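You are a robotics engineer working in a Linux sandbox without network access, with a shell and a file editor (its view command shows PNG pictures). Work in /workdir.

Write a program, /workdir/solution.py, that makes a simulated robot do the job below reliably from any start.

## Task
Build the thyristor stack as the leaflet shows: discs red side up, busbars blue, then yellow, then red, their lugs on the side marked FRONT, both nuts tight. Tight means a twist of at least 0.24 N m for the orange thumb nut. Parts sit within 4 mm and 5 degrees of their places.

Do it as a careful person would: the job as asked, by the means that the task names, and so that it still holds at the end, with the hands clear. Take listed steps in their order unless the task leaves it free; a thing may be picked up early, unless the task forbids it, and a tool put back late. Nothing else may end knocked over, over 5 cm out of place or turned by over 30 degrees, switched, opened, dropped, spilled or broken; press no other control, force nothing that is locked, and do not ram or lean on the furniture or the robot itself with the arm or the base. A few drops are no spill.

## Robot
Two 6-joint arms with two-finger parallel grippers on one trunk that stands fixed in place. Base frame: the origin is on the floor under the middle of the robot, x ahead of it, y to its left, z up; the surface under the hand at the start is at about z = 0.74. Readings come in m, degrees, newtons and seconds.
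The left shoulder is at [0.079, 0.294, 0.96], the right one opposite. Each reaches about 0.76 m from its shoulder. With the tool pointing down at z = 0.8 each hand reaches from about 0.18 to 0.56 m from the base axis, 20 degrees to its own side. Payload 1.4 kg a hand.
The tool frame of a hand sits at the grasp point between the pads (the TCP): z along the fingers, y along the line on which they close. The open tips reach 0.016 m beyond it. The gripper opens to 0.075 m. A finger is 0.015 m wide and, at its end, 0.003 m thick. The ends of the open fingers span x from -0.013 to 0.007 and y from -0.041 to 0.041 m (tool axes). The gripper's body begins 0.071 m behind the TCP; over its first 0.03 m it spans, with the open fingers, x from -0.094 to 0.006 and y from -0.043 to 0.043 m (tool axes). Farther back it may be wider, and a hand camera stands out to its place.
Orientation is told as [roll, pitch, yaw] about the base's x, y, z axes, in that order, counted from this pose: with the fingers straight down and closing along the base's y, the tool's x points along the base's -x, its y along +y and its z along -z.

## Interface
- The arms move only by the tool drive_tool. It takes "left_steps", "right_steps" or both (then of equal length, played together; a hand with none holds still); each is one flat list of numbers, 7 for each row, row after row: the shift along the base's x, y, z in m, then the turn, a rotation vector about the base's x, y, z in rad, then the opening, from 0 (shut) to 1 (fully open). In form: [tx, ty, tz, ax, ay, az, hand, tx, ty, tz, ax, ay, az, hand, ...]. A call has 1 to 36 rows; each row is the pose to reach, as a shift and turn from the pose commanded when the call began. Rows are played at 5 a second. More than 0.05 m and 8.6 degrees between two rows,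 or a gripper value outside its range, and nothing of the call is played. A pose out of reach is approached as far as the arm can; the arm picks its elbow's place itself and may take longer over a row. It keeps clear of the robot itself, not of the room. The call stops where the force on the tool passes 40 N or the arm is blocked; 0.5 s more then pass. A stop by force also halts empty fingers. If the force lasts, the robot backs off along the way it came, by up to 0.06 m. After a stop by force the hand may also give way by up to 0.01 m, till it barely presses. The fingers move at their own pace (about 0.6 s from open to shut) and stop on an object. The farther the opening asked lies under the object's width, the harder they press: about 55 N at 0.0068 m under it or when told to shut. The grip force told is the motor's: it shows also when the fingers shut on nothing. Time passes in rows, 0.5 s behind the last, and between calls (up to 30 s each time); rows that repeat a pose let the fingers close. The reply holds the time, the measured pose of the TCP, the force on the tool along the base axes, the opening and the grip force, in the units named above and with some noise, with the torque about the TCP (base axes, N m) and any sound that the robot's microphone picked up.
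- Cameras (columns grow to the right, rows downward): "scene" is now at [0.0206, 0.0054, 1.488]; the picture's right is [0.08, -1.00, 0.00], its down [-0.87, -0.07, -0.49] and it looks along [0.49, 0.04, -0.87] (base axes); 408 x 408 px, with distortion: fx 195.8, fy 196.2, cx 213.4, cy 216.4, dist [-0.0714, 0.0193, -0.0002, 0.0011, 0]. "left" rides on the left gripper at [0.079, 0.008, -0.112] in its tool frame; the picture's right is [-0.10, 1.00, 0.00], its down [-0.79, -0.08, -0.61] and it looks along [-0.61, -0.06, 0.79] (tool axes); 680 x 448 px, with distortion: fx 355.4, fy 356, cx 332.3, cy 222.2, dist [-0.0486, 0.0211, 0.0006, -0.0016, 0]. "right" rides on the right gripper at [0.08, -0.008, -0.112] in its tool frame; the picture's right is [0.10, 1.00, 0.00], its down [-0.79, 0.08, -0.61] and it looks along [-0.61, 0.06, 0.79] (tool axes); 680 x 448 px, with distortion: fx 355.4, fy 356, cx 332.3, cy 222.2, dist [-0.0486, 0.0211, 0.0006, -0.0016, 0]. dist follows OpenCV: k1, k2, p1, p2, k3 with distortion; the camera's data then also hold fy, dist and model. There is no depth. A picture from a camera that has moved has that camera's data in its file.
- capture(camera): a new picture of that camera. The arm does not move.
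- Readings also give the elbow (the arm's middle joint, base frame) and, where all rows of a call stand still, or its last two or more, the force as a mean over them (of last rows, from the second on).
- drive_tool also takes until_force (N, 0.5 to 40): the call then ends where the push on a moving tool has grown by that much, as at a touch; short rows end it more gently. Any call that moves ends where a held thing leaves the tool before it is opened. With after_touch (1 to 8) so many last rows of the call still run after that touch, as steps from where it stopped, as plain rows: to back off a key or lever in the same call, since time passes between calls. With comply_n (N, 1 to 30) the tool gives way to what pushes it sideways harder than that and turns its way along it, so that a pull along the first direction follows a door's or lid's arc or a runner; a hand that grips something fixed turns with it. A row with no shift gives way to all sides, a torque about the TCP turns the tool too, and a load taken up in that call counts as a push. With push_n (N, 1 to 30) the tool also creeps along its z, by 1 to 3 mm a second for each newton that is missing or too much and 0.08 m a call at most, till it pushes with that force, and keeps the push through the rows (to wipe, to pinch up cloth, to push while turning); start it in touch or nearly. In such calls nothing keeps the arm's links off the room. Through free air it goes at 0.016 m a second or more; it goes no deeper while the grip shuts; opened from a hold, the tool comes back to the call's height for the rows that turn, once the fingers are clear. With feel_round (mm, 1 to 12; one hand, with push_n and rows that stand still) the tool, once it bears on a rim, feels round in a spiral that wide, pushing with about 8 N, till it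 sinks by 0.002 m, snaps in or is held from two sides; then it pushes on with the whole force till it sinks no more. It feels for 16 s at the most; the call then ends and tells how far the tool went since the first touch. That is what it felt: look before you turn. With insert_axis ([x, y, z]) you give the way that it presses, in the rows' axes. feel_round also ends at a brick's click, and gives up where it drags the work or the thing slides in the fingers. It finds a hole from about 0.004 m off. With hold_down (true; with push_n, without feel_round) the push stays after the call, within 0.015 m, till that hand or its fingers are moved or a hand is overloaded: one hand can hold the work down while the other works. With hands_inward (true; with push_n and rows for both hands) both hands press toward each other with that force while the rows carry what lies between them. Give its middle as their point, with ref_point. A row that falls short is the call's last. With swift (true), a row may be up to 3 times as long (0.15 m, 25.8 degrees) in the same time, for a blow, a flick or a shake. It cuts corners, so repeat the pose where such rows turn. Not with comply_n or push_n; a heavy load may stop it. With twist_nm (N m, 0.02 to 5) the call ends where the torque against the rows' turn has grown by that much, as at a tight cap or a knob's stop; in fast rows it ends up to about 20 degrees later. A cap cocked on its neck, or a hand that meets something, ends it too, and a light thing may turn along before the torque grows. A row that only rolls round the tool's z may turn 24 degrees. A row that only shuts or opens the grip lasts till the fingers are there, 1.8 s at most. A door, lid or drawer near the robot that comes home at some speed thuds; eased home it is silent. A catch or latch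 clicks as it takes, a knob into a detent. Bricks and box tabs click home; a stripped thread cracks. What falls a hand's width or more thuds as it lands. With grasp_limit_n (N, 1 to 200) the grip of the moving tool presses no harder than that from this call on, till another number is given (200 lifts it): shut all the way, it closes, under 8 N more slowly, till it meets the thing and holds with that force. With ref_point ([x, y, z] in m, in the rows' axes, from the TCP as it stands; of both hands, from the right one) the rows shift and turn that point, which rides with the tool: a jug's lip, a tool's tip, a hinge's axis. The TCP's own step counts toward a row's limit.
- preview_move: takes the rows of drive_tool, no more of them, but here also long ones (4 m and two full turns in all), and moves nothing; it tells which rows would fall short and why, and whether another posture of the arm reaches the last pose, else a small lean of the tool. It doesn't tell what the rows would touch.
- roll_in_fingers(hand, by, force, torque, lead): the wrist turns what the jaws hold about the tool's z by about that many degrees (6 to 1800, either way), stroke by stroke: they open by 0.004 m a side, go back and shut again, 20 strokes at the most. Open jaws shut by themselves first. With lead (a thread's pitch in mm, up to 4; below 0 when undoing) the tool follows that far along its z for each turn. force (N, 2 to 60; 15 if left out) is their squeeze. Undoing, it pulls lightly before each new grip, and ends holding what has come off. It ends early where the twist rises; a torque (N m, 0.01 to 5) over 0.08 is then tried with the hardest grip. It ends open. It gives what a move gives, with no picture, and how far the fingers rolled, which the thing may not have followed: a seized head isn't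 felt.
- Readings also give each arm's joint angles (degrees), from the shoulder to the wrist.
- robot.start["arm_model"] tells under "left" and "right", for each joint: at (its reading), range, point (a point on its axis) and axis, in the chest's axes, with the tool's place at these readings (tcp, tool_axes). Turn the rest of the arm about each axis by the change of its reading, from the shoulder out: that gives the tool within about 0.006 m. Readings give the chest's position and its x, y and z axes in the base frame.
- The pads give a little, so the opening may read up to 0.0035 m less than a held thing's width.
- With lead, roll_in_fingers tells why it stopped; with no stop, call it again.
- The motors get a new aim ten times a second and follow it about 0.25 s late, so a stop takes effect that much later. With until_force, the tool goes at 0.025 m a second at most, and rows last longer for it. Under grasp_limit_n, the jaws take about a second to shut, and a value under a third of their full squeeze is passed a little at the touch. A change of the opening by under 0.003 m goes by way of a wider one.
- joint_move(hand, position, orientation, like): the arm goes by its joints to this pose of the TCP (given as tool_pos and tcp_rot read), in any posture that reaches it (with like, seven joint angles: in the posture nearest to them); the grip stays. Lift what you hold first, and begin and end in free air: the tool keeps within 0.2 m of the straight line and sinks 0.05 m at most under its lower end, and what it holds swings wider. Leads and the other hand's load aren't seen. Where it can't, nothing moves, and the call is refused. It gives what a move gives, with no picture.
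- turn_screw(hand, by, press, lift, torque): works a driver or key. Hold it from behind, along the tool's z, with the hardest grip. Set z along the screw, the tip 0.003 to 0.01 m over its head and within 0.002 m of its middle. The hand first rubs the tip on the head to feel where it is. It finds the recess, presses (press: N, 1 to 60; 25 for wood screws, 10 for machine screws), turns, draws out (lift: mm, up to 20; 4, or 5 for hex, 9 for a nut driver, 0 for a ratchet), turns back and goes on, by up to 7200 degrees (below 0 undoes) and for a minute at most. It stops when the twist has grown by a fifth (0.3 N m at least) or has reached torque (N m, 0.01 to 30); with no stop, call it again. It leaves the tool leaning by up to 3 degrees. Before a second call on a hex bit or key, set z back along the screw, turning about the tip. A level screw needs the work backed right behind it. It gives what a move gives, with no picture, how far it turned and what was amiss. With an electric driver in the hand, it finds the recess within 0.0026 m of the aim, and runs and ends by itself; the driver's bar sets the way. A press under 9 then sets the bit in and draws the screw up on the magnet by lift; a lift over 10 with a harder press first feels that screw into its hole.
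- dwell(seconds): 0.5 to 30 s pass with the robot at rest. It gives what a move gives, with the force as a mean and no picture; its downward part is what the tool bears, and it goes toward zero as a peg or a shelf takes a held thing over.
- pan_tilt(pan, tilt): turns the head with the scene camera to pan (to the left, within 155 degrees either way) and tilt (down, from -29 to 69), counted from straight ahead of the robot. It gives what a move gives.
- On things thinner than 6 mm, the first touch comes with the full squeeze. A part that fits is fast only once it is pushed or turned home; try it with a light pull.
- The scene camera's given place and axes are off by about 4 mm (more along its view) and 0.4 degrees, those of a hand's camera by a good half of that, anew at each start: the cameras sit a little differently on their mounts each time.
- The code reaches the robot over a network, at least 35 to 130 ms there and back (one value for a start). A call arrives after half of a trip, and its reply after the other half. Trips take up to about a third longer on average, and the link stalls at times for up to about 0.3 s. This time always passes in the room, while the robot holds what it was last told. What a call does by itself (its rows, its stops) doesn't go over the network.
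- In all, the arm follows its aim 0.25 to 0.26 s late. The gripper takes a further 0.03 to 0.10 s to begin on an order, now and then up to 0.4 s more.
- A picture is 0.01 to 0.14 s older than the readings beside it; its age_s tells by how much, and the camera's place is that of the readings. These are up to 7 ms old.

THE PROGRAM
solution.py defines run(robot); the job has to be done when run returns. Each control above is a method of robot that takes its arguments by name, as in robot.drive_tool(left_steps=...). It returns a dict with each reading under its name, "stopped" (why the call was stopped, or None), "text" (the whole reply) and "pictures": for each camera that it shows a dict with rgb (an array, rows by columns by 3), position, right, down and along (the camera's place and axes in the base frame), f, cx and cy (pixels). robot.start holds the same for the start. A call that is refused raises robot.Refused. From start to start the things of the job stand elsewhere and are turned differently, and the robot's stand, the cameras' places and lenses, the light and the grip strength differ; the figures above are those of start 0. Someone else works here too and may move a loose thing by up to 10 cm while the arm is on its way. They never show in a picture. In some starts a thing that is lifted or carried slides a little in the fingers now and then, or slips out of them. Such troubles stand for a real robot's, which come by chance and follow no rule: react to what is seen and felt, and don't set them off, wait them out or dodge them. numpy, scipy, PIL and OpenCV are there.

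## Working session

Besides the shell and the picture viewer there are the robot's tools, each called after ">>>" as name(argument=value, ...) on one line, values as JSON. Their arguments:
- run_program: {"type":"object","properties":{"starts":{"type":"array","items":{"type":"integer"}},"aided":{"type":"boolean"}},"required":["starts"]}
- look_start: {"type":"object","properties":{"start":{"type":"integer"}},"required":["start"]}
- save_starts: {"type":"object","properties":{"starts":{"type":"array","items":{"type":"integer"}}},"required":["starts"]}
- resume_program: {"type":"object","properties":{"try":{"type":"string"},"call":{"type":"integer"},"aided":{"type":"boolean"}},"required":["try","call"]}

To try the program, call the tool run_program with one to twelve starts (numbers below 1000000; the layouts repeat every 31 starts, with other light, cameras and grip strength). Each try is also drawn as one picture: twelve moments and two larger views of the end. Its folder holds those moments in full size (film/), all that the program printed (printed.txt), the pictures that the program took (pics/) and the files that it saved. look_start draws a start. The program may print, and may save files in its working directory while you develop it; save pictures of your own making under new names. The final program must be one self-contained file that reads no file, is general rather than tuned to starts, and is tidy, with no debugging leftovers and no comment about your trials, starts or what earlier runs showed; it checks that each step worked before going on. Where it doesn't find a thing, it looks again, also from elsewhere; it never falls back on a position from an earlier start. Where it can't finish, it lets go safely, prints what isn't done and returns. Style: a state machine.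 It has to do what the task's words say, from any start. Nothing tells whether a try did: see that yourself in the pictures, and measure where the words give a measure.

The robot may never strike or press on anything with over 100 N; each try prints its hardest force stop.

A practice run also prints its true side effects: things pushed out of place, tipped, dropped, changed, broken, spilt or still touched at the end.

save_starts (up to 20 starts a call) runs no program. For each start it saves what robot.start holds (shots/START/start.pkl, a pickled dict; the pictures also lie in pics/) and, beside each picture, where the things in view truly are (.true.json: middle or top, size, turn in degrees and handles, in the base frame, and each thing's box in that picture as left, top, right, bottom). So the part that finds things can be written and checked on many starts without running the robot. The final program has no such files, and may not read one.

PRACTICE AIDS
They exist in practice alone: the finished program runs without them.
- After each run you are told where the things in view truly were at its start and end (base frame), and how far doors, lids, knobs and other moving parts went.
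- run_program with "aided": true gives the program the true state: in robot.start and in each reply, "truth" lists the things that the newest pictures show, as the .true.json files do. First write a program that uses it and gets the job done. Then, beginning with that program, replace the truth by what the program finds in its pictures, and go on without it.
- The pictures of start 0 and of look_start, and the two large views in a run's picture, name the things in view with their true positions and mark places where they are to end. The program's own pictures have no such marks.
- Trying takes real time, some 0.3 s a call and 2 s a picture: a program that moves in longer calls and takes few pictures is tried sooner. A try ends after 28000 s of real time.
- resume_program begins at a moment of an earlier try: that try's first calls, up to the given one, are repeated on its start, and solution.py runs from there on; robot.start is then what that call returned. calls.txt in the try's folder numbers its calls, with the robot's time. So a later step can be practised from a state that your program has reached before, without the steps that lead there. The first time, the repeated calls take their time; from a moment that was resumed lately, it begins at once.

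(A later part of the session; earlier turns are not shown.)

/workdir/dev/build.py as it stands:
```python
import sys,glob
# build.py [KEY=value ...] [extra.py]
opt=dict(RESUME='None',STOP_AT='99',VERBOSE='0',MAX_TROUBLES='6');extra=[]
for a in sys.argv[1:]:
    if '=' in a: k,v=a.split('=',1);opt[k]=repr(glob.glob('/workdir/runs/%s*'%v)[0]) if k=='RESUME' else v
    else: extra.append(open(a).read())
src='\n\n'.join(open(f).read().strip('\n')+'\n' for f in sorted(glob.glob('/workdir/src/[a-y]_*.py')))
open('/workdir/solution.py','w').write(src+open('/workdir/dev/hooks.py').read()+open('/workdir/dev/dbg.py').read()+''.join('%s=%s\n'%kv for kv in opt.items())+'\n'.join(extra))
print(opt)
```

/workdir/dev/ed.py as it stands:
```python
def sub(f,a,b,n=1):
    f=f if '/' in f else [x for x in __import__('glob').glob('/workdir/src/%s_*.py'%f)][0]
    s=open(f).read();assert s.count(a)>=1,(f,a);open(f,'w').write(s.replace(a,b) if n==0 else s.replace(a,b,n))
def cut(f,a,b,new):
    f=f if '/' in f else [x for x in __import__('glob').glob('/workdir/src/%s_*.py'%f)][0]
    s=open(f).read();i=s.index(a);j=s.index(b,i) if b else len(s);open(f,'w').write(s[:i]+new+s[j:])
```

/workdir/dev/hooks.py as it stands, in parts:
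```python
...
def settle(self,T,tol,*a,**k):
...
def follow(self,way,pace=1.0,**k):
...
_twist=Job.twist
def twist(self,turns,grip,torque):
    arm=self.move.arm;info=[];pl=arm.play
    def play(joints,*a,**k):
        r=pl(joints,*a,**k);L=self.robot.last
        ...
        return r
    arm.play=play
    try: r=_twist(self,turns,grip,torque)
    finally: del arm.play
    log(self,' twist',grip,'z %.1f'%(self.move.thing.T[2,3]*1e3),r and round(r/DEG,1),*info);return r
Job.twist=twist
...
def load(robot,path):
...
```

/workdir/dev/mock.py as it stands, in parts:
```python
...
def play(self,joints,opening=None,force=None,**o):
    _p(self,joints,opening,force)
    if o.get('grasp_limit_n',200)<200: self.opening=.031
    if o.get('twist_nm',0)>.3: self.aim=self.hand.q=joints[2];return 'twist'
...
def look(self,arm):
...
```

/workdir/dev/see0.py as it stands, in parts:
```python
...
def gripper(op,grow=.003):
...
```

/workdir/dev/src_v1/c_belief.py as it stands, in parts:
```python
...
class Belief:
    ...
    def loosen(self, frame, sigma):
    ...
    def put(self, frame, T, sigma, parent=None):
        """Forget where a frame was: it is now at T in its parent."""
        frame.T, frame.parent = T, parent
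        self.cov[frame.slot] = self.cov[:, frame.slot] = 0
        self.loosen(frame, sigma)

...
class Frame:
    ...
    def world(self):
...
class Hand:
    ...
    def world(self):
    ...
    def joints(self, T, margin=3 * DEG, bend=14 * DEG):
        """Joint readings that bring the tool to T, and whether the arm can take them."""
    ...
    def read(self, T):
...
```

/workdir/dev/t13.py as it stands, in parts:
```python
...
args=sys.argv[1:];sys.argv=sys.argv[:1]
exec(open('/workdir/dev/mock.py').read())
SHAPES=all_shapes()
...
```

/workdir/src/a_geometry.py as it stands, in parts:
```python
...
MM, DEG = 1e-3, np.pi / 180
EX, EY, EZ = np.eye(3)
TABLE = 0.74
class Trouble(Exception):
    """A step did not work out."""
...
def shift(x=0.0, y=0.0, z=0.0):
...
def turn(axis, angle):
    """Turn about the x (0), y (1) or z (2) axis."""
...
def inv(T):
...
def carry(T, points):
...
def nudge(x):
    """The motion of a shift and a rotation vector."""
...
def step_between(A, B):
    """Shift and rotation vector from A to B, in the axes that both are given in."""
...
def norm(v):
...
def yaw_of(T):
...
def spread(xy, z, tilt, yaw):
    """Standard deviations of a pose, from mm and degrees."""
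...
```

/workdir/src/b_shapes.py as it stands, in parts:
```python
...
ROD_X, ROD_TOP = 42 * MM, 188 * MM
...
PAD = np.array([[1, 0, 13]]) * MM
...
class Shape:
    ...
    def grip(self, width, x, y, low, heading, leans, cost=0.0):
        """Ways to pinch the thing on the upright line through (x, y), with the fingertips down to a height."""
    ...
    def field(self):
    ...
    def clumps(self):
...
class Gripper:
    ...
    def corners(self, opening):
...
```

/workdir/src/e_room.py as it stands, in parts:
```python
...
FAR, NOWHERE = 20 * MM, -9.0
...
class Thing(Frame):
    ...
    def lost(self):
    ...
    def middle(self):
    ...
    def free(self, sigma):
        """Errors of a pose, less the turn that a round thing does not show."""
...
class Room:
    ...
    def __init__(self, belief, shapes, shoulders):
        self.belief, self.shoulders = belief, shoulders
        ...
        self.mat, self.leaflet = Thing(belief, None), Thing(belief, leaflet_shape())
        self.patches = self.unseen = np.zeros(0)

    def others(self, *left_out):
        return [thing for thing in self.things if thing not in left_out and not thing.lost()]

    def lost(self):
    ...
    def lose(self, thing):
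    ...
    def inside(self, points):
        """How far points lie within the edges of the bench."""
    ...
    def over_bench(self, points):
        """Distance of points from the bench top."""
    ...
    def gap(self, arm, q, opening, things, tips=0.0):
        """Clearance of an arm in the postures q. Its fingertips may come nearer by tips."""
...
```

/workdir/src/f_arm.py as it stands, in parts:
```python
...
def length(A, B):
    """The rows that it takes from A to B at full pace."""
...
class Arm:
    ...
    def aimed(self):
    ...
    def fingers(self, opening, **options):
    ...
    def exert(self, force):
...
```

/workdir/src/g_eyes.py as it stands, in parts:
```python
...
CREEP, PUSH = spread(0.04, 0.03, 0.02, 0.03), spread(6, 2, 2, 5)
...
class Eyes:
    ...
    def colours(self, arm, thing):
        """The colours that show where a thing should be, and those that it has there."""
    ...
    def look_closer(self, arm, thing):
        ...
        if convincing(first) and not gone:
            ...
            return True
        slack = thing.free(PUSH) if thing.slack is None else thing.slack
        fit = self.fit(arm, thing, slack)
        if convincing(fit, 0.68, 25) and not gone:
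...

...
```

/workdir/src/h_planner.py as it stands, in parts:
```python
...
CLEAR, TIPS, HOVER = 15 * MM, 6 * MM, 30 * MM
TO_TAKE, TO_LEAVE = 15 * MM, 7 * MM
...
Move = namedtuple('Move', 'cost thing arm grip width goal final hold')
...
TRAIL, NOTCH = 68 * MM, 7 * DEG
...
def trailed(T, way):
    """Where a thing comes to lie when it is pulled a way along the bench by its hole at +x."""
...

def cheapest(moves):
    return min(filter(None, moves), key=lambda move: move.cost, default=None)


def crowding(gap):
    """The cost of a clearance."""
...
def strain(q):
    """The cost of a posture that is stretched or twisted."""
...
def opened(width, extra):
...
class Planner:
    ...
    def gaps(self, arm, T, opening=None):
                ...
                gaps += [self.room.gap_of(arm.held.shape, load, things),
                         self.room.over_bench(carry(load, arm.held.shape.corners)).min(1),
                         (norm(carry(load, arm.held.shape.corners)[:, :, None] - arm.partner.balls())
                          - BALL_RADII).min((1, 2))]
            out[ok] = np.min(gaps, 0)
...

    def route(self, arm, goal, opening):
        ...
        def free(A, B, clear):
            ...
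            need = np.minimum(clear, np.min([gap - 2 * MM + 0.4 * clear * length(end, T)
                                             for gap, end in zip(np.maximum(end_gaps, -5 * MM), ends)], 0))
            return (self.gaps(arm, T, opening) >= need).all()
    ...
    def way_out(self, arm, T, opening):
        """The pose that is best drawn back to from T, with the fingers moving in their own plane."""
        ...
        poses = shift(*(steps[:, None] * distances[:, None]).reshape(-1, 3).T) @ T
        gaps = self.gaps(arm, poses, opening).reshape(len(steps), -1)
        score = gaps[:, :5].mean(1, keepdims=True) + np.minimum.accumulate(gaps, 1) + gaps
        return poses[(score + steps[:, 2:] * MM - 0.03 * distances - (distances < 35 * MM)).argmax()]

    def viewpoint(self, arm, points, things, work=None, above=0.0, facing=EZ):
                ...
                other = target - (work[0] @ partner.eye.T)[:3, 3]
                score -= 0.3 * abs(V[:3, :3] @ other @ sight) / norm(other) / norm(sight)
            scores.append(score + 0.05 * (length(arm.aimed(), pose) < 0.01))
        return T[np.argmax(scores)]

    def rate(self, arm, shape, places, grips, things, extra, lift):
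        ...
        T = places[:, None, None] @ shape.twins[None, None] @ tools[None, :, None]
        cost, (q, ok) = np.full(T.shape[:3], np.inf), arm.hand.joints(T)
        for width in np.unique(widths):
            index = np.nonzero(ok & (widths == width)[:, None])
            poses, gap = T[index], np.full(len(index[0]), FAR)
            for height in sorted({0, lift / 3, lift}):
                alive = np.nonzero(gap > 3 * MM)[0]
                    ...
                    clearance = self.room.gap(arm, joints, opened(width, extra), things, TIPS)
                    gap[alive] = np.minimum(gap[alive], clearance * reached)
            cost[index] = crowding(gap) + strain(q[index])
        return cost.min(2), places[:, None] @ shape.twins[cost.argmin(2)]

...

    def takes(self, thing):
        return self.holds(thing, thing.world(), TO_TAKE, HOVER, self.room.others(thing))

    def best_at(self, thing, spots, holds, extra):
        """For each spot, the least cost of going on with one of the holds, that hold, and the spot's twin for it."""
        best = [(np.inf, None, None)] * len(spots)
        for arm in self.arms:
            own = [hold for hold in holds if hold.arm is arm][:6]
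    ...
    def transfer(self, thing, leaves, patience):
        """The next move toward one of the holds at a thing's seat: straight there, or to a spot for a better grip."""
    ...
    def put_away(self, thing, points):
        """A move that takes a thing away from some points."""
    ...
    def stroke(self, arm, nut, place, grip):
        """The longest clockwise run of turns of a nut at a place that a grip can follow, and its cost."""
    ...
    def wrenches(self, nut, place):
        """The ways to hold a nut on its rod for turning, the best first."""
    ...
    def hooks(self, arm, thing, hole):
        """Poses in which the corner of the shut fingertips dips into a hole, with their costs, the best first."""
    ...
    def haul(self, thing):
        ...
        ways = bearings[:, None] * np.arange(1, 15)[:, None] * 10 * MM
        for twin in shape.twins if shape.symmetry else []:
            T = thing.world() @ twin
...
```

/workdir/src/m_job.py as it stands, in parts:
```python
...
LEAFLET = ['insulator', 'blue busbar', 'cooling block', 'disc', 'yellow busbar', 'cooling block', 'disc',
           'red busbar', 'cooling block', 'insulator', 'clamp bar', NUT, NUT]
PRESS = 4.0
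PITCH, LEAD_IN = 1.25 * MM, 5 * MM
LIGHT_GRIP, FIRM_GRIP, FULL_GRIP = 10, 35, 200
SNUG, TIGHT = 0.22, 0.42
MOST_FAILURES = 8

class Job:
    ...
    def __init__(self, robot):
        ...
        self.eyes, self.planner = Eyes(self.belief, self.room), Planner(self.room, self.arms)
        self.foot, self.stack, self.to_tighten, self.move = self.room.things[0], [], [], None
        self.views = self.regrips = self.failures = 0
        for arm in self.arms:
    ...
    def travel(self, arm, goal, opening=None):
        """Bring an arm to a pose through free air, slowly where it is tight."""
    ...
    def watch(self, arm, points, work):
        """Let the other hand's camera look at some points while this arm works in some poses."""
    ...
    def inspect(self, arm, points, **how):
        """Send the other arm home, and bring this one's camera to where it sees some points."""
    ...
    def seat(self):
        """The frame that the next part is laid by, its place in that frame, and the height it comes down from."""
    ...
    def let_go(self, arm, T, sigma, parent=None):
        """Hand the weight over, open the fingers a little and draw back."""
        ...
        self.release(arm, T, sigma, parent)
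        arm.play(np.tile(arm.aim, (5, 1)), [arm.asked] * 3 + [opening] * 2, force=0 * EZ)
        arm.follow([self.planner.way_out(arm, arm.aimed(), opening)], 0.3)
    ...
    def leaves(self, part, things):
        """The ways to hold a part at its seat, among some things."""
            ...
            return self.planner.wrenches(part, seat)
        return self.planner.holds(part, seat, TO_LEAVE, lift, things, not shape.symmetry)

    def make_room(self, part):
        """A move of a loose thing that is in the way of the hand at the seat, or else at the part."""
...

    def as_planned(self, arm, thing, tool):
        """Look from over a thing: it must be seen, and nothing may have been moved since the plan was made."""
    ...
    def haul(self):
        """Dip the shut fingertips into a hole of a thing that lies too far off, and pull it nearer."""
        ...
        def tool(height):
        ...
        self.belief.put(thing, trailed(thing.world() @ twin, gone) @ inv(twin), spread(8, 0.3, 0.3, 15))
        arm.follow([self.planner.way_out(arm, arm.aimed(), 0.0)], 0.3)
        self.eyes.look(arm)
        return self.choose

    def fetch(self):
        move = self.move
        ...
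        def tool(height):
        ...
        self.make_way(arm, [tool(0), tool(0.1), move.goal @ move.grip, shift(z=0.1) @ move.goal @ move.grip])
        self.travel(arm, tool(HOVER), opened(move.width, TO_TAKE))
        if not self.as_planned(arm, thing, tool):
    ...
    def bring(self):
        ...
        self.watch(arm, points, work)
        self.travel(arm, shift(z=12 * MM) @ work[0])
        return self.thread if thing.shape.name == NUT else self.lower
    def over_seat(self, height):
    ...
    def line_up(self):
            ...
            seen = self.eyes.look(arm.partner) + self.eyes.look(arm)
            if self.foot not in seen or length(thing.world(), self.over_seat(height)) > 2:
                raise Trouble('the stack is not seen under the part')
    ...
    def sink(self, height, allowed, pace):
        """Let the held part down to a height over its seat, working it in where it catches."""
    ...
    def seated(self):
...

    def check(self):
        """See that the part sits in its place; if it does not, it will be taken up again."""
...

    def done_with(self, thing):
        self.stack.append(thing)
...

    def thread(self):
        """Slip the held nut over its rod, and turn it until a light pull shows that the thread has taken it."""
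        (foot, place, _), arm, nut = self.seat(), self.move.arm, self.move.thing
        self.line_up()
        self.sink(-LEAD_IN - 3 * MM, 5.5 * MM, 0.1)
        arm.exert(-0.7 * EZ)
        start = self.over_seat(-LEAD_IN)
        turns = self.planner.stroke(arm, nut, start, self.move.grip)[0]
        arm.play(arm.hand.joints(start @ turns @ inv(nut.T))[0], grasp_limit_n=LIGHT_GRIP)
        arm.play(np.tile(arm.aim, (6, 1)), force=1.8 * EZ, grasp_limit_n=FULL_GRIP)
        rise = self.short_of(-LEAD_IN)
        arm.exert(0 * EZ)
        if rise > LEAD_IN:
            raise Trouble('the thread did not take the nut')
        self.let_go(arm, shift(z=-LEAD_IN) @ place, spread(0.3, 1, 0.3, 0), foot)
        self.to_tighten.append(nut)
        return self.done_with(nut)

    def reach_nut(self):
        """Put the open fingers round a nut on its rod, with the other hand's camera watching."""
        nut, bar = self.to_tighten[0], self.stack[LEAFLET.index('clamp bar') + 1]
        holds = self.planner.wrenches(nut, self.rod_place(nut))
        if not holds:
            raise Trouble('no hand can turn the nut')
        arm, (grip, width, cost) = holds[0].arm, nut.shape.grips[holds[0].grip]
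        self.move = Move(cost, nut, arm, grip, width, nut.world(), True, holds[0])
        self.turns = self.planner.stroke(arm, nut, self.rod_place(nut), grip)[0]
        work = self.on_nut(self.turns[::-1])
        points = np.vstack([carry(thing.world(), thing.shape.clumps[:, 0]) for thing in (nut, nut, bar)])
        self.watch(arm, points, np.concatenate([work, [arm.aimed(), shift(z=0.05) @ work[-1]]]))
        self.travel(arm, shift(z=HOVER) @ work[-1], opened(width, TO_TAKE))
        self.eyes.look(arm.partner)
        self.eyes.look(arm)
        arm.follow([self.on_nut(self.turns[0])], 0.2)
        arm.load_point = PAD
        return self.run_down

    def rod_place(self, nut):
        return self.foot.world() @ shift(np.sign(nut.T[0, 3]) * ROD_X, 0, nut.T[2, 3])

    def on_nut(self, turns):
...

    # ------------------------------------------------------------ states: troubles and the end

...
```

```bash
cd /workdir; rm -rf runs/017_start22/pics runs/008_* runs/007_start7; python3 - <<'E'
exec(open('dev/ed.py').read())
# 1 belief
sub('c',"        frame.T, frame.parent = T, parent\n        self.cov[frame.slot] = self","        frame.T, frame.parent = nudge(step_between(np.eye(4), T)), parent\n        self.cov[frame.slot] = self")
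# 2 route
sub('h',"np.maximum(end_gaps, -5 * MM)","np.maximum(end_gaps, -0.05)")
# held loads stay over the bench
sub('h',"""                         self.room.over_bench(carry(load, arm.held.shape.corners)).min(1),
""","""                         self.room.over_bench(carry(load, arm.held.shape.corners)).min(1),
                         self.room.inside(load[:, :3, 3]),
""")
# 3 reach over the seat
sub('h',"""            for height in sorted({0, lift / 3, lift}):""","""            for height in sorted({0, lift / 3, lift}):""")
sub('m',"""        return self.planner.holds(part, seat, TO_LEAVE, lift, things, not shape.symmetry)""","""        return self.planner.holds(part, seat, TO_LEAVE, lift + APPROACH, things, not shape.symmetry)""")
sub('m',"self.travel(arm, shift(z=12 * MM) @ work[0])","self.travel(arm, shift(z=APPROACH) @ work[0])")
sub('m',"PRESS = 4.0\n","APPROACH, PRESS = 12 * MM, 4.0\n")
sub('h',"""                    gap[alive] = np.minimum(gap[alive], clearance * reached)
            cost[index] = crowding(gap) + strain(q[index])""","""                    gap[alive] = np.minimum(gap[alive], clearance * reached)
                    effort[alive] = np.maximum(effort[alive], strain(joints))
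            cost[index] = crowding(gap) + effort""")
sub('h',"poses, gap = T[index], np.full(len(index[0]), FAR)","poses, gap, effort = T[index], np.full(len(index[0]), FAR), np.zeros(len(index[0]))")
sub('h',"cost, (q, ok) = np.full(T.shape[:3], np.inf), arm.hand.joints(T)","cost, ok = np.full(T.shape[:3], np.inf), arm.hand.joints(T)[1]")
# 4 way out
sub('h',"""        gaps = self.gaps(arm, poses, opening).reshape(len(steps), -1)
        score = gaps[:, :5].mean(1, keepdims=True) + np.minimum.accumulate(gaps, 1) + gaps
""","""        gaps, shut = (self.gaps(arm, poses, each).reshape(len(steps), -1) for each in (opening, 0.0))
        score = gaps[:, :5].mean(1, keepdims=True) + np.minimum.accumulate(gaps, 1) + np.minimum(gaps, shut)
""")
# 9 viewpoint
sub('h',"""                score -= 0.3 * abs(V[:3, :3] @ other @ sight) / norm(other) / norm(sight)
""","""                score -= 0.3 * abs(V[:3, :3] @ other @ sight) / norm(other) / norm(sight)
                score -= 0.5 * max(0.45 + V[:3, 2] @ sight / norm(sight), 0)
""")
# 10 look_closer
sub('g',"""        slack = thing.free(PUSH) if thing.slack is None else thing.slack
""","""        slack = thing.free(PUSH if thing.parent is None else 0.1 * PUSH) if thing.slack is None else thing.slack
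""")
# room.ignored
sub('e',"""        self.patches = self.unseen = np.zeros(0)
""","""        self.patches, self.unseen, self.thought_away = np.zeros(0), np.zeros(0), []
""")
sub('e',"if thing not in left_out and not thing.lost()]","if thing not in [*left_out, *self.thought_away] and not thing.lost()]")
sub('h',"""def cheapest(moves):""","""def swept(move):
    \"\"\"Points near the bench that the hand and the thing take up in a move.\"\"\"
    if isinstance(move, Haul):
        start, ways = move.thing.world() @ move.twin, np.linspace(0 * EZ, move.way, 8)
        places, tools, opening = trailed(start, ways), shift(*ways.T) @ start @ move.tool, 0.0
    else:
        places, opening = np.array([move.thing.world(), move.goal]), opened(move.width, TO_TAKE)
        tools = places @ move.grip
    points = np.vstack([*carry(tools, np.vstack(move.arm.gripper.corners(opening))),
                        *carry(places, move.thing.shape.clumps[:, 0])])
    return points[points[:, 2] < TABLE + 45 * MM]


def cheapest(moves):""")
sub('h',"""    def takes(self, thing):
        return self.holds(thing, thing.world(), TO_TAKE, HOVER, self.room.others(thing))
""","""    def takes(self, thing):
        \"\"\"The ways to take a thing from the bench, or out of the stack, where it is gripped as if it lay level.\"\"\"
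        T, others = thing.world(), self.room.others(thing)
        if thing.parent is None:
            return self.holds(thing, T, TO_TAKE, HOVER, others)
        return self.holds(thing, shift(*T[:3, 3]) @ turn(2, yaw_of(T)), TO_LEAVE, 10 * MM, others, not thing.shape.symmetry)
""")
cut('m',"    def make_room(self, part):","    def as_planned(","""    def plan(self, part):
        \"\"\"The next move of a part toward its seat.\"\"\"
        return self.planner.transfer(part, self.leaves(part, self.room.others(part)), 2 + 3 * self.detours)

    def make_room(self, part):
        \"\"\"Think loose things away, the nearest first, till the part can be moved; then clear that way.\"\"\"
        room, planner = self.room, self.planner
        centre = part.middle() if self.leaves(part, room.others(part)) else self.foot.middle()
        loose = [thing for thing in room.others(part, *self.stack) if thing.shape.grips]
        loose.sort(key=lambda thing: norm(thing.middle() - centre) - thing.shape.radius)
        for count in (1, 3, len(loose)):
            room.thought_away = loose[:count]
            move = self.plan(part) or planner.haul(part)
            room.thought_away = []
            if move:
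                points = swept(move)
                gaps = {thing: thing.shape.field(carry(inv(thing.world()), points)).min() for thing in loose[:count]}
                for thing in sorted(gaps, key=gaps.get)[:3]:
                    clearing = gaps[thing] < 30 * MM and (planner.put_away(thing, points) or planner.haul(thing))
                    if clearing:
                        return clearing

    def choose(self):
        \"\"\"Plan the next move of the part that the leaflet asks for.\"\"\"
        if not self.stack or self.room.lost() and self.room.unseen.max() > 0:
            return self.search
        if self.foot.lost():
            raise Trouble('the foot is not found')
        if self.to_turn:
            return self.reach_nut
        if len(self.stack) > len(LEAFLET):
            return self.finish
        name = LEAFLET[len(self.stack) - 1]
        parts = [thing for thing in self.room.others(*self.stack) if thing.shape.name == name]
        parts = [part for part in parts if part.parent is self.foot] or parts
        if not parts:
            raise Trouble(f'the {name} is not found')
        self.eyes.moved = False
        self.move = (cheapest(map(self.plan, parts))
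                     or cheapest(self.planner.haul(part) for part in parts if not self.planner.takes(part))
                     or cheapest(map(self.make_room, parts)))
        if self.move is None or self.detours > MOST_DETOURS:
            raise Trouble(f'no way was found to bring the {name} to the stack')
        return self.haul if isinstance(self.move, Haul) else self.fetch

""")
sub('m',"self.regrips","self.detours",0)
sub('m',"self.to_tighten","self.to_turn",0)
sub('m',"MOST_FAILURES = 8","MOST_FAILURES, MOST_DETOURS, MOST_STROKES = 8, 12, 45")
sub('m',"self.views = self.detours = self.failures = 0","self.views = self.detours = self.failures = self.strokes = 0")
sub('m',"""        arm.follow([self.planner.way_out(arm, arm.aimed(), 0.0)], 0.3)
        self.eyes.look(arm)
        return self.choose
""","""        arm.follow([self.planner.way_out(arm, arm.aimed(), 0.0)], 0.3)
        self.eyes.look(arm)
        self.detours += 1
        return self.choose
""")
sub('h',"for twin in shape.twins if shape.symmetry else []:","for twin in shape.twins if shape.symmetry and thing.parent is None else []:")
sub('m',"self.travel(arm, tool(HOVER), opened(move.width, TO_TAKE))","self.travel(arm, tool(HOVER), opened(move.width, TO_TAKE if thing.parent is None else TO_LEAVE))")
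sub('m',"if self.foot not in seen or length(","if not set(seen) & set(self.stack) or length(")
cut('m',"    def check(self):","    def done_with(","""    def sits(self, thing):
        off = inv(self.seated()) @ thing.T
        return norm(off[:2, 3]) < 3.5 * MM and abs(off[2, 3]) < 2 * MM and off[2, 2] > np.cos(3.5 * DEG)

    def check(self):
        \"\"\"See that the part sits in its place; in doubt, look again from nearer. If not, it is taken up again.\"\"\"
        arm, thing = self.move.arm, self.move.thing
        if thing in self.eyes.look(arm) + self.eyes.look(arm.partner) and self.sits(thing):
            return self.done_with(thing)
        self.belief.put(thing, self.seated(), thing.free(spread(2, 1.5, 3, 3)), self.foot)
        seen, matches, thing.slack = [], [0], thing.free(PUSH)
        for viewer in (arm, arm.partner):
            self.inspect(viewer, carry(thing.world(), thing.shape.spots[:, :3] + thing.shape.spots[:, 3:6] * MM),
                         facing=EZ - self.foot.T[:3, 1])
            seen += self.eyes.look(viewer)
            matches += np.equal(*self.eyes.colours(viewer, thing)).tolist()
        thing.slack = None
        if thing not in seen and np.mean(matches) < 0.3:
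            self.room.lose(thing)
            raise Trouble(f'the {thing.shape.name} is not on the stack')
        if not self.sits(thing):
            raise Trouble(f'the {thing.shape.name} does not sit in its place')
        return self.done_with(thing)

""")
cut('m',"    def thread(self):","    # ------------------------------------------------------------ states: troubles","""    def thread(self):
        \"\"\"Slip the held nut over the end of its rod, and give it a first turn.\"\"\"
        (foot, place, _), arm, nut = self.seat(), self.move.arm, self.move.thing
        self.line_up()
        self.sink(-LEAD_IN - 2 * MM, 5 * MM, 0.1)
        arm.exert(-0.7 * EZ)
        start = self.over_seat(-LEAD_IN)
        turns = self.planner.stroke(arm, nut, start, self.move.grip)[0]
        arm.play(arm.hand.joints(start @ turns @ inv(nut.T))[0], grasp_limit_n=LIGHT_GRIP)
        self.let_go(arm, shift(z=-LEAD_IN) @ place, spread(0.3, 1, 0.3, 0), foot)
        if nut not in self.eyes.look(arm) + self.eyes.look(arm.partner):
            self.inspect(arm, carry(nut.world(), nut.shape.clumps[:, 0]))
            if nut not in self.eyes.look(arm) and np.equal(*self.eyes.colours(arm, nut)).sum() < 3:
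                self.room.lose(nut)
                raise Trouble('the nut is not on its rod')
        self.to_turn.append(nut)
        return self.done_with(nut)

    def rod_place(self, nut):
        return self.foot.world() @ shift(np.sign(nut.T[0, 3]) * ROD_X, 0, nut.T[2, 3])

    def on_nut(self, turns):
        return self.rod_place(self.move.thing) @ turns @ self.move.grip

    def bar(self):
        return self.stack[LEAFLET.index('clamp bar') + 1]

    def over_bar(self, nut):
        \"\"\"How far a nut stands over the clamp bar, were that level.\"\"\"
        return nut.T[2, 3] - self.bar().T[2, 3] - self.bar().shape.height

    def reach_nut(self):
        \"\"\"Put the open fingers round a nut on its rod, with the other hand's camera watching.\"\"\"
        nut = self.to_turn[0]
        holds = self.planner.wrenches(nut, self.rod_place(nut))
        if not holds:
            raise Trouble('no hand can turn the nut')
        arm, (grip, width, cost) = holds[0].arm, nut.shape.grips[holds[0].grip]
        self.move = Move(cost, nut, arm, grip, width, nut.world(), True, holds[0])
        self.turns = self.planner.stroke(arm, nut, self.rod_place(nut), grip)[0]
        work = self.on_nut(self.turns[::-1])
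        points = np.vstack([carry(thing.world(), thing.shape.clumps[:, 0]) for thing in (nut, nut, self.bar())])
        self.watch(arm, points, np.concatenate([work[[-1]], work, [arm.aimed(), shift(z=0.05) @ work[-1]]]))
        self.travel(arm, shift(z=HOVER) @ work[-1], opened(width, TO_TAKE))
        nut.slack, self.strokes = nut.free(spread(0.5, 3, 2, 0)), 0
        self.eyes.look(arm.partner)
        self.eyes.look(arm)
        arm.follow([self.on_nut(self.turns[0])], 0.2)
        arm.load_point = PAD
        return self.run_down if self.over_bar(nut) > NEAR_BAR or len(self.stack) <= len(LEAFLET) else self.tighten

    def twist(self, turns, grip, torque, press=0.0):
        \"\"\"Take hold of the nut, turn it, let go and go back. Tells how far it turned if it came to a stop.\"\"\"
        arm, nut, opening = self.move.arm, self.move.thing, opened(self.move.width, 11 * MM)
        self.strokes += 1
        if self.strokes > MOST_STROKES:
            raise Trouble('the nut does not come tight')
        arm.settle(self.on_nut(turns[0]), 2 * MM, tries=2)
        arm.fingers(0.0, grasp_limit_n=grip)
        if not -5 * MM < arm.opening - self.move.width < 2.5 * MM:
            raise Trouble('the fingers missed the nut')
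        start = arm.hand.world()
        stop = arm.play(arm.hand.joints(self.on_nut(turns[1:]))[0], force=-press * EZ, twist_nm=torque)
        turned = -step_between(start, arm.hand.world())[5]
        nut.T[2, 3] -= min(PITCH * turned / (2 * np.pi), self.over_bar(nut) + NEAR_BAR)
        self.belief.loosen(self.foot, spread(0.2, 0, 0, 0.2))
        if press:
            arm.exert(0 * EZ)
        arm.fingers(opening, grasp_limit_n=FULL_GRIP)
        back = self.turns[0] @ turn(2, np.linspace(-turned, 0, int(abs(turned) / NOTCH) + 2))
        arm.play(arm.hand.joints(self.on_nut(back))[0])
        return turned if stop else None

    def run_down(self):
        \"\"\"Quick strokes with a light grip. The first nut must stop short of the clamp bar, or it would tip it.\"\"\"
        nut, alone = self.move.thing, len(self.stack) <= len(LEAFLET)
        for _ in range(3):
            if alone and self.over_bar(nut) < NEAR_BAR:
                return self.leave_nut
            press = 1.0 if nut.T[2, 3] > ROD_TOP - LEAD_IN - MM else 0.0
            if self.twist(self.turns, LIGHT_GRIP, SNUG, press) is not None or self.over_bar(nut) < -NEAR_BAR / 2:
                return self.leave_nut if alone else self.tighten
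        self.eyes.look(self.move.arm.partner)
        return self.run_down

    def tighten(self):
        \"\"\"Turn slowly with a firm grip up to the torque; a second go must find the nut tight already.\"\"\"
        slowly = self.turns[0] @ turn(2, -np.arange(37) * 0.8 * DEG)
        for _ in range(3):
            turned = self.twist(slowly, FIRM_GRIP, TIGHT)
            if turned is None:
                break
            if turned < 6 * DEG:
                return self.leave_nut
        return self.run_down

    def leave_nut(self):
        \"\"\"Draw back, and see that the nut is down. If it had to be tightened, the other one is tried again.\"\"\"
        arm, nut = self.move.arm, self.move.thing
        arm.follow([self.planner.way_out(arm, arm.aimed(), arm.opening)], 0.3)
        self.belief.loosen(nut, spread(0, 1, 0, 0))
        self.eyes.look(arm)
        self.eyes.look(arm.partner)
        nut.slack = None
        if self.over_bar(nut) > 3 * NEAR_BAR:
            raise Trouble('the nut is not down on the clamp bar')
        self.to_turn = [other for other in self.stack[-2:]
                        if other.shape is nut.shape and other is not nut and self.strokes > 1]
        return self.choose

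""")
sub('m',"PITCH, LEAD_IN = 1.25 * MM, 5 * MM","PITCH, LEAD_IN, NEAR_BAR = 1.25 * MM, 5.5 * MM, 0.6 * MM")
sub('m',"arm.play(np.tile(arm.aim, (5, 1)), [arm.asked] * 3 + [opening] * 2, force=0 * EZ)","arm.play(np.tile(arm.aim, (3, 1)), force=0 * EZ)\n        arm.fingers(opening, grasp_limit_n=FULL_GRIP)")
sub('/workdir/dev/hooks.py',"def twist(self,turns,grip,torque):","def twist(self,turns,grip,torque,press=0.0):")
sub('/workdir/dev/hooks.py',"r=_twist(self,turns,grip,torque)","r=_twist(self,turns,grip,torque,press)")
sub('/workdir/dev/hooks.py',"'z %.1f'%(self.move.thing.T[2,3]*1e3)","'z %.1f gap %.1f'%(self.move.thing.T[2,3]*1e3,self.over_bar(self.move.thing)*1e3)")
sub('/workdir/dev/mock.py',"    if o.get('grasp_limit_n',200)<200: self.opening=.031","    if o.get('grasp_limit_n',200)<200 and self.asked==0: self.opening=.031")
E
grep -n "let_go" -A8 src/m_job.py | sed -n 1,12p; python3 dev/build.py; cd /tmp/mk; timeout 280 python3 /workdir/dev/mock.py 29 | grep -v "CHOOSE\|BRING\|LOWER\|CHECK\|RUN_DOWN" & timeout 280 python3 /workdir/dev/mock.py 2 9 12 18 19 | cut -c1-200; wait
```

```text
100:    def let_go(self, arm, T, sigma, parent=None):
101-        """Hand the weight over, open the fingers a little and draw back."""
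102-        opening = opened(self.move.width, TO_LEAVE)
103-        self.release(arm, T, sigma, parent)
104-        arm.play(np.tile(arm.aim, (3, 1)), force=0 * EZ)
105-        arm.fingers(opening, grasp_limit_n=FULL_GRIP)
106-        arm.follow([self.planner.way_out(arm, arm.aimed(), opening)], 0.3)
107-
108-    def withdraw(self, arm):
--
307:        self.let_go(arm, move.goal, spread(3, 0.3, 0.3, 3))
308-        self.eyes.look(arm)
{'RESUME': 'None', 'STOP_AT': '99', 'VERBOSE': '0', 'MAX_TROUBLES': '6'}
start 29
  SURVEY 2s 
  SEARCH 2s 
  SEARCH 2s 
  SEARCH 2s 
  SEARCH 2s 
  SEARCH 3s 
  SEARCH 3s 
  READ_FOOT 3s 
  FETCH 4s insulator right cost 7.8 lean -20 at [ 0. -0.  7.] w42 from [ 69. -91.]/3 to STACK tilt 0 z 15
  FETCH 5s blue busbar left cost 2.7 lean 48 at [-22. -48.   9.] w18 from [ 193. -100.]/-40 to STACK tilt 0 z 33
  FETCH 6s cooling block right cost 7.3 lean 52 at [48.  0. 10.] w56 from [-175. -181.]/-14 to STACK tilt 0 z 36
  FETCH 8s disc left cost 5.9 lean 69 at [0. 0. 8.] w50 from [  59. -175.]/-22 to STACK tilt 0 z 58
  FETCH 9s yellow busbar left cost 1.8 lean 44 at [  0. -48.   9.] w18 from [191.  11.]/-1 to STACK tilt 0 z 79
  FETCH 11s cooling block right cost 7.4 lean 44 at [42. -0. 10.] w56 from [-161.  -88.]/6 to STACK tilt 0 z 82
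  FETCH 12s disc right cost 4.5 lean 66 at [-0.  0.  8.] w50 from [ -49. -180.]/82 to STACK tilt 0 z 104
  FETCH 13s red busbar right cost 2.4 lean 20 at [ 22. -48.  12.] w4 from [193. 110.]/-1 to STACK tilt 0 z 123
  TROUBLE no way was found to bring the cooling block to the stack
Trouble: no way was found to bring the cooling block to the stack.
  RECOVER 16s 
  TROUBLE no way was found to bring the cooling block to the stack
Trouble: no way was found to bring the cooling block to the stack.
  RECOVER 19s 
  TROUBLE no way was found to bring the cooling block to the stack
Trouble: no way was found to bring the cooling block to the stack.
  RECOVER 21s 
  TROUBLE no way was found to bring the cooling block to the stack
  calls 218 rows 990 stack 8 search 6 haul 0 set_aside 0 24s
start 2
The stack is built, and both nuts are tight.
  calls 600 rows 3064 stack 13 search 6 haul 2 set_aside 4 24s
start 9
The stack is built, and both nuts are tight.
  calls 624 rows 3252 stack 13 search 7 haul 1 set_aside 6 28s
start 12
The stack is built, and both nuts are tight.
  calls 591 rows 3089 stack 13 search 6 haul 2 set_aside 3 26s
start 18
The stack is built, and both nuts are tight.
  calls 604 rows 3194 stack 13 search 5 haul 1 set_aside 5 32s
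start 19
The stack is built, and both nuts are tight.
  calls 574 rows 2970 stack 13 search 5 haul 1 set_aside 3 24s
```

```bash
cd /workdir; ls; wc -l src/*.py dev/*.py; ls -d */ | head -50
```

```text
dev
m.png
pics
runs
shots
solution.py
src
start0
survey.py
survey2.py
t2.txt
   167 src/a_geometry.py
   322 src/b_shapes.py
   167 src/c_belief.py
   222 src/d_vision.py
   119 src/e_room.py
   136 src/f_arm.py
   175 src/g_eyes.py
   327 src/h_planner.py
   591 src/m_job.py
     8 src/z_run.py
    24 dev/base.py
     9 dev/build.py
    35 dev/col.py
    15 dev/col2.py
    60 dev/collect.py
    11 dev/crop.py
    30 dev/dbg.py
    49 dev/det.py
    21 dev/e1.py
    20 dev/e2.py
     6 dev/ed.py
    72 dev/fing.py
   151 dev/hooks.py
    49 dev/kin.py
     6 dev/lab.py
     3 dev/lib.py
    61 dev/mock.py
    14 dev/mont.py
    23 dev/off.py
     7 dev/plays.py
   179 dev/see0.py
    23 dev/t1.py
    12 dev/t10.py
    11 dev/t11.py
     3 dev/t12.py
    17 dev/t13.py
    27 dev/t2.py
    50 dev/t3.py
    27 dev/t4.py
    22 dev/t5.py
    41 dev/t6.py
    15 dev/t7.py
    13 dev/t8.py
    45 dev/t9.py
    15 dev/x_haul.py
    39 dev/x_nut.py
    14 dev/x_prev.py
  3453 total
dev/
pics/
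runs/
shots/
src/
start0/
```

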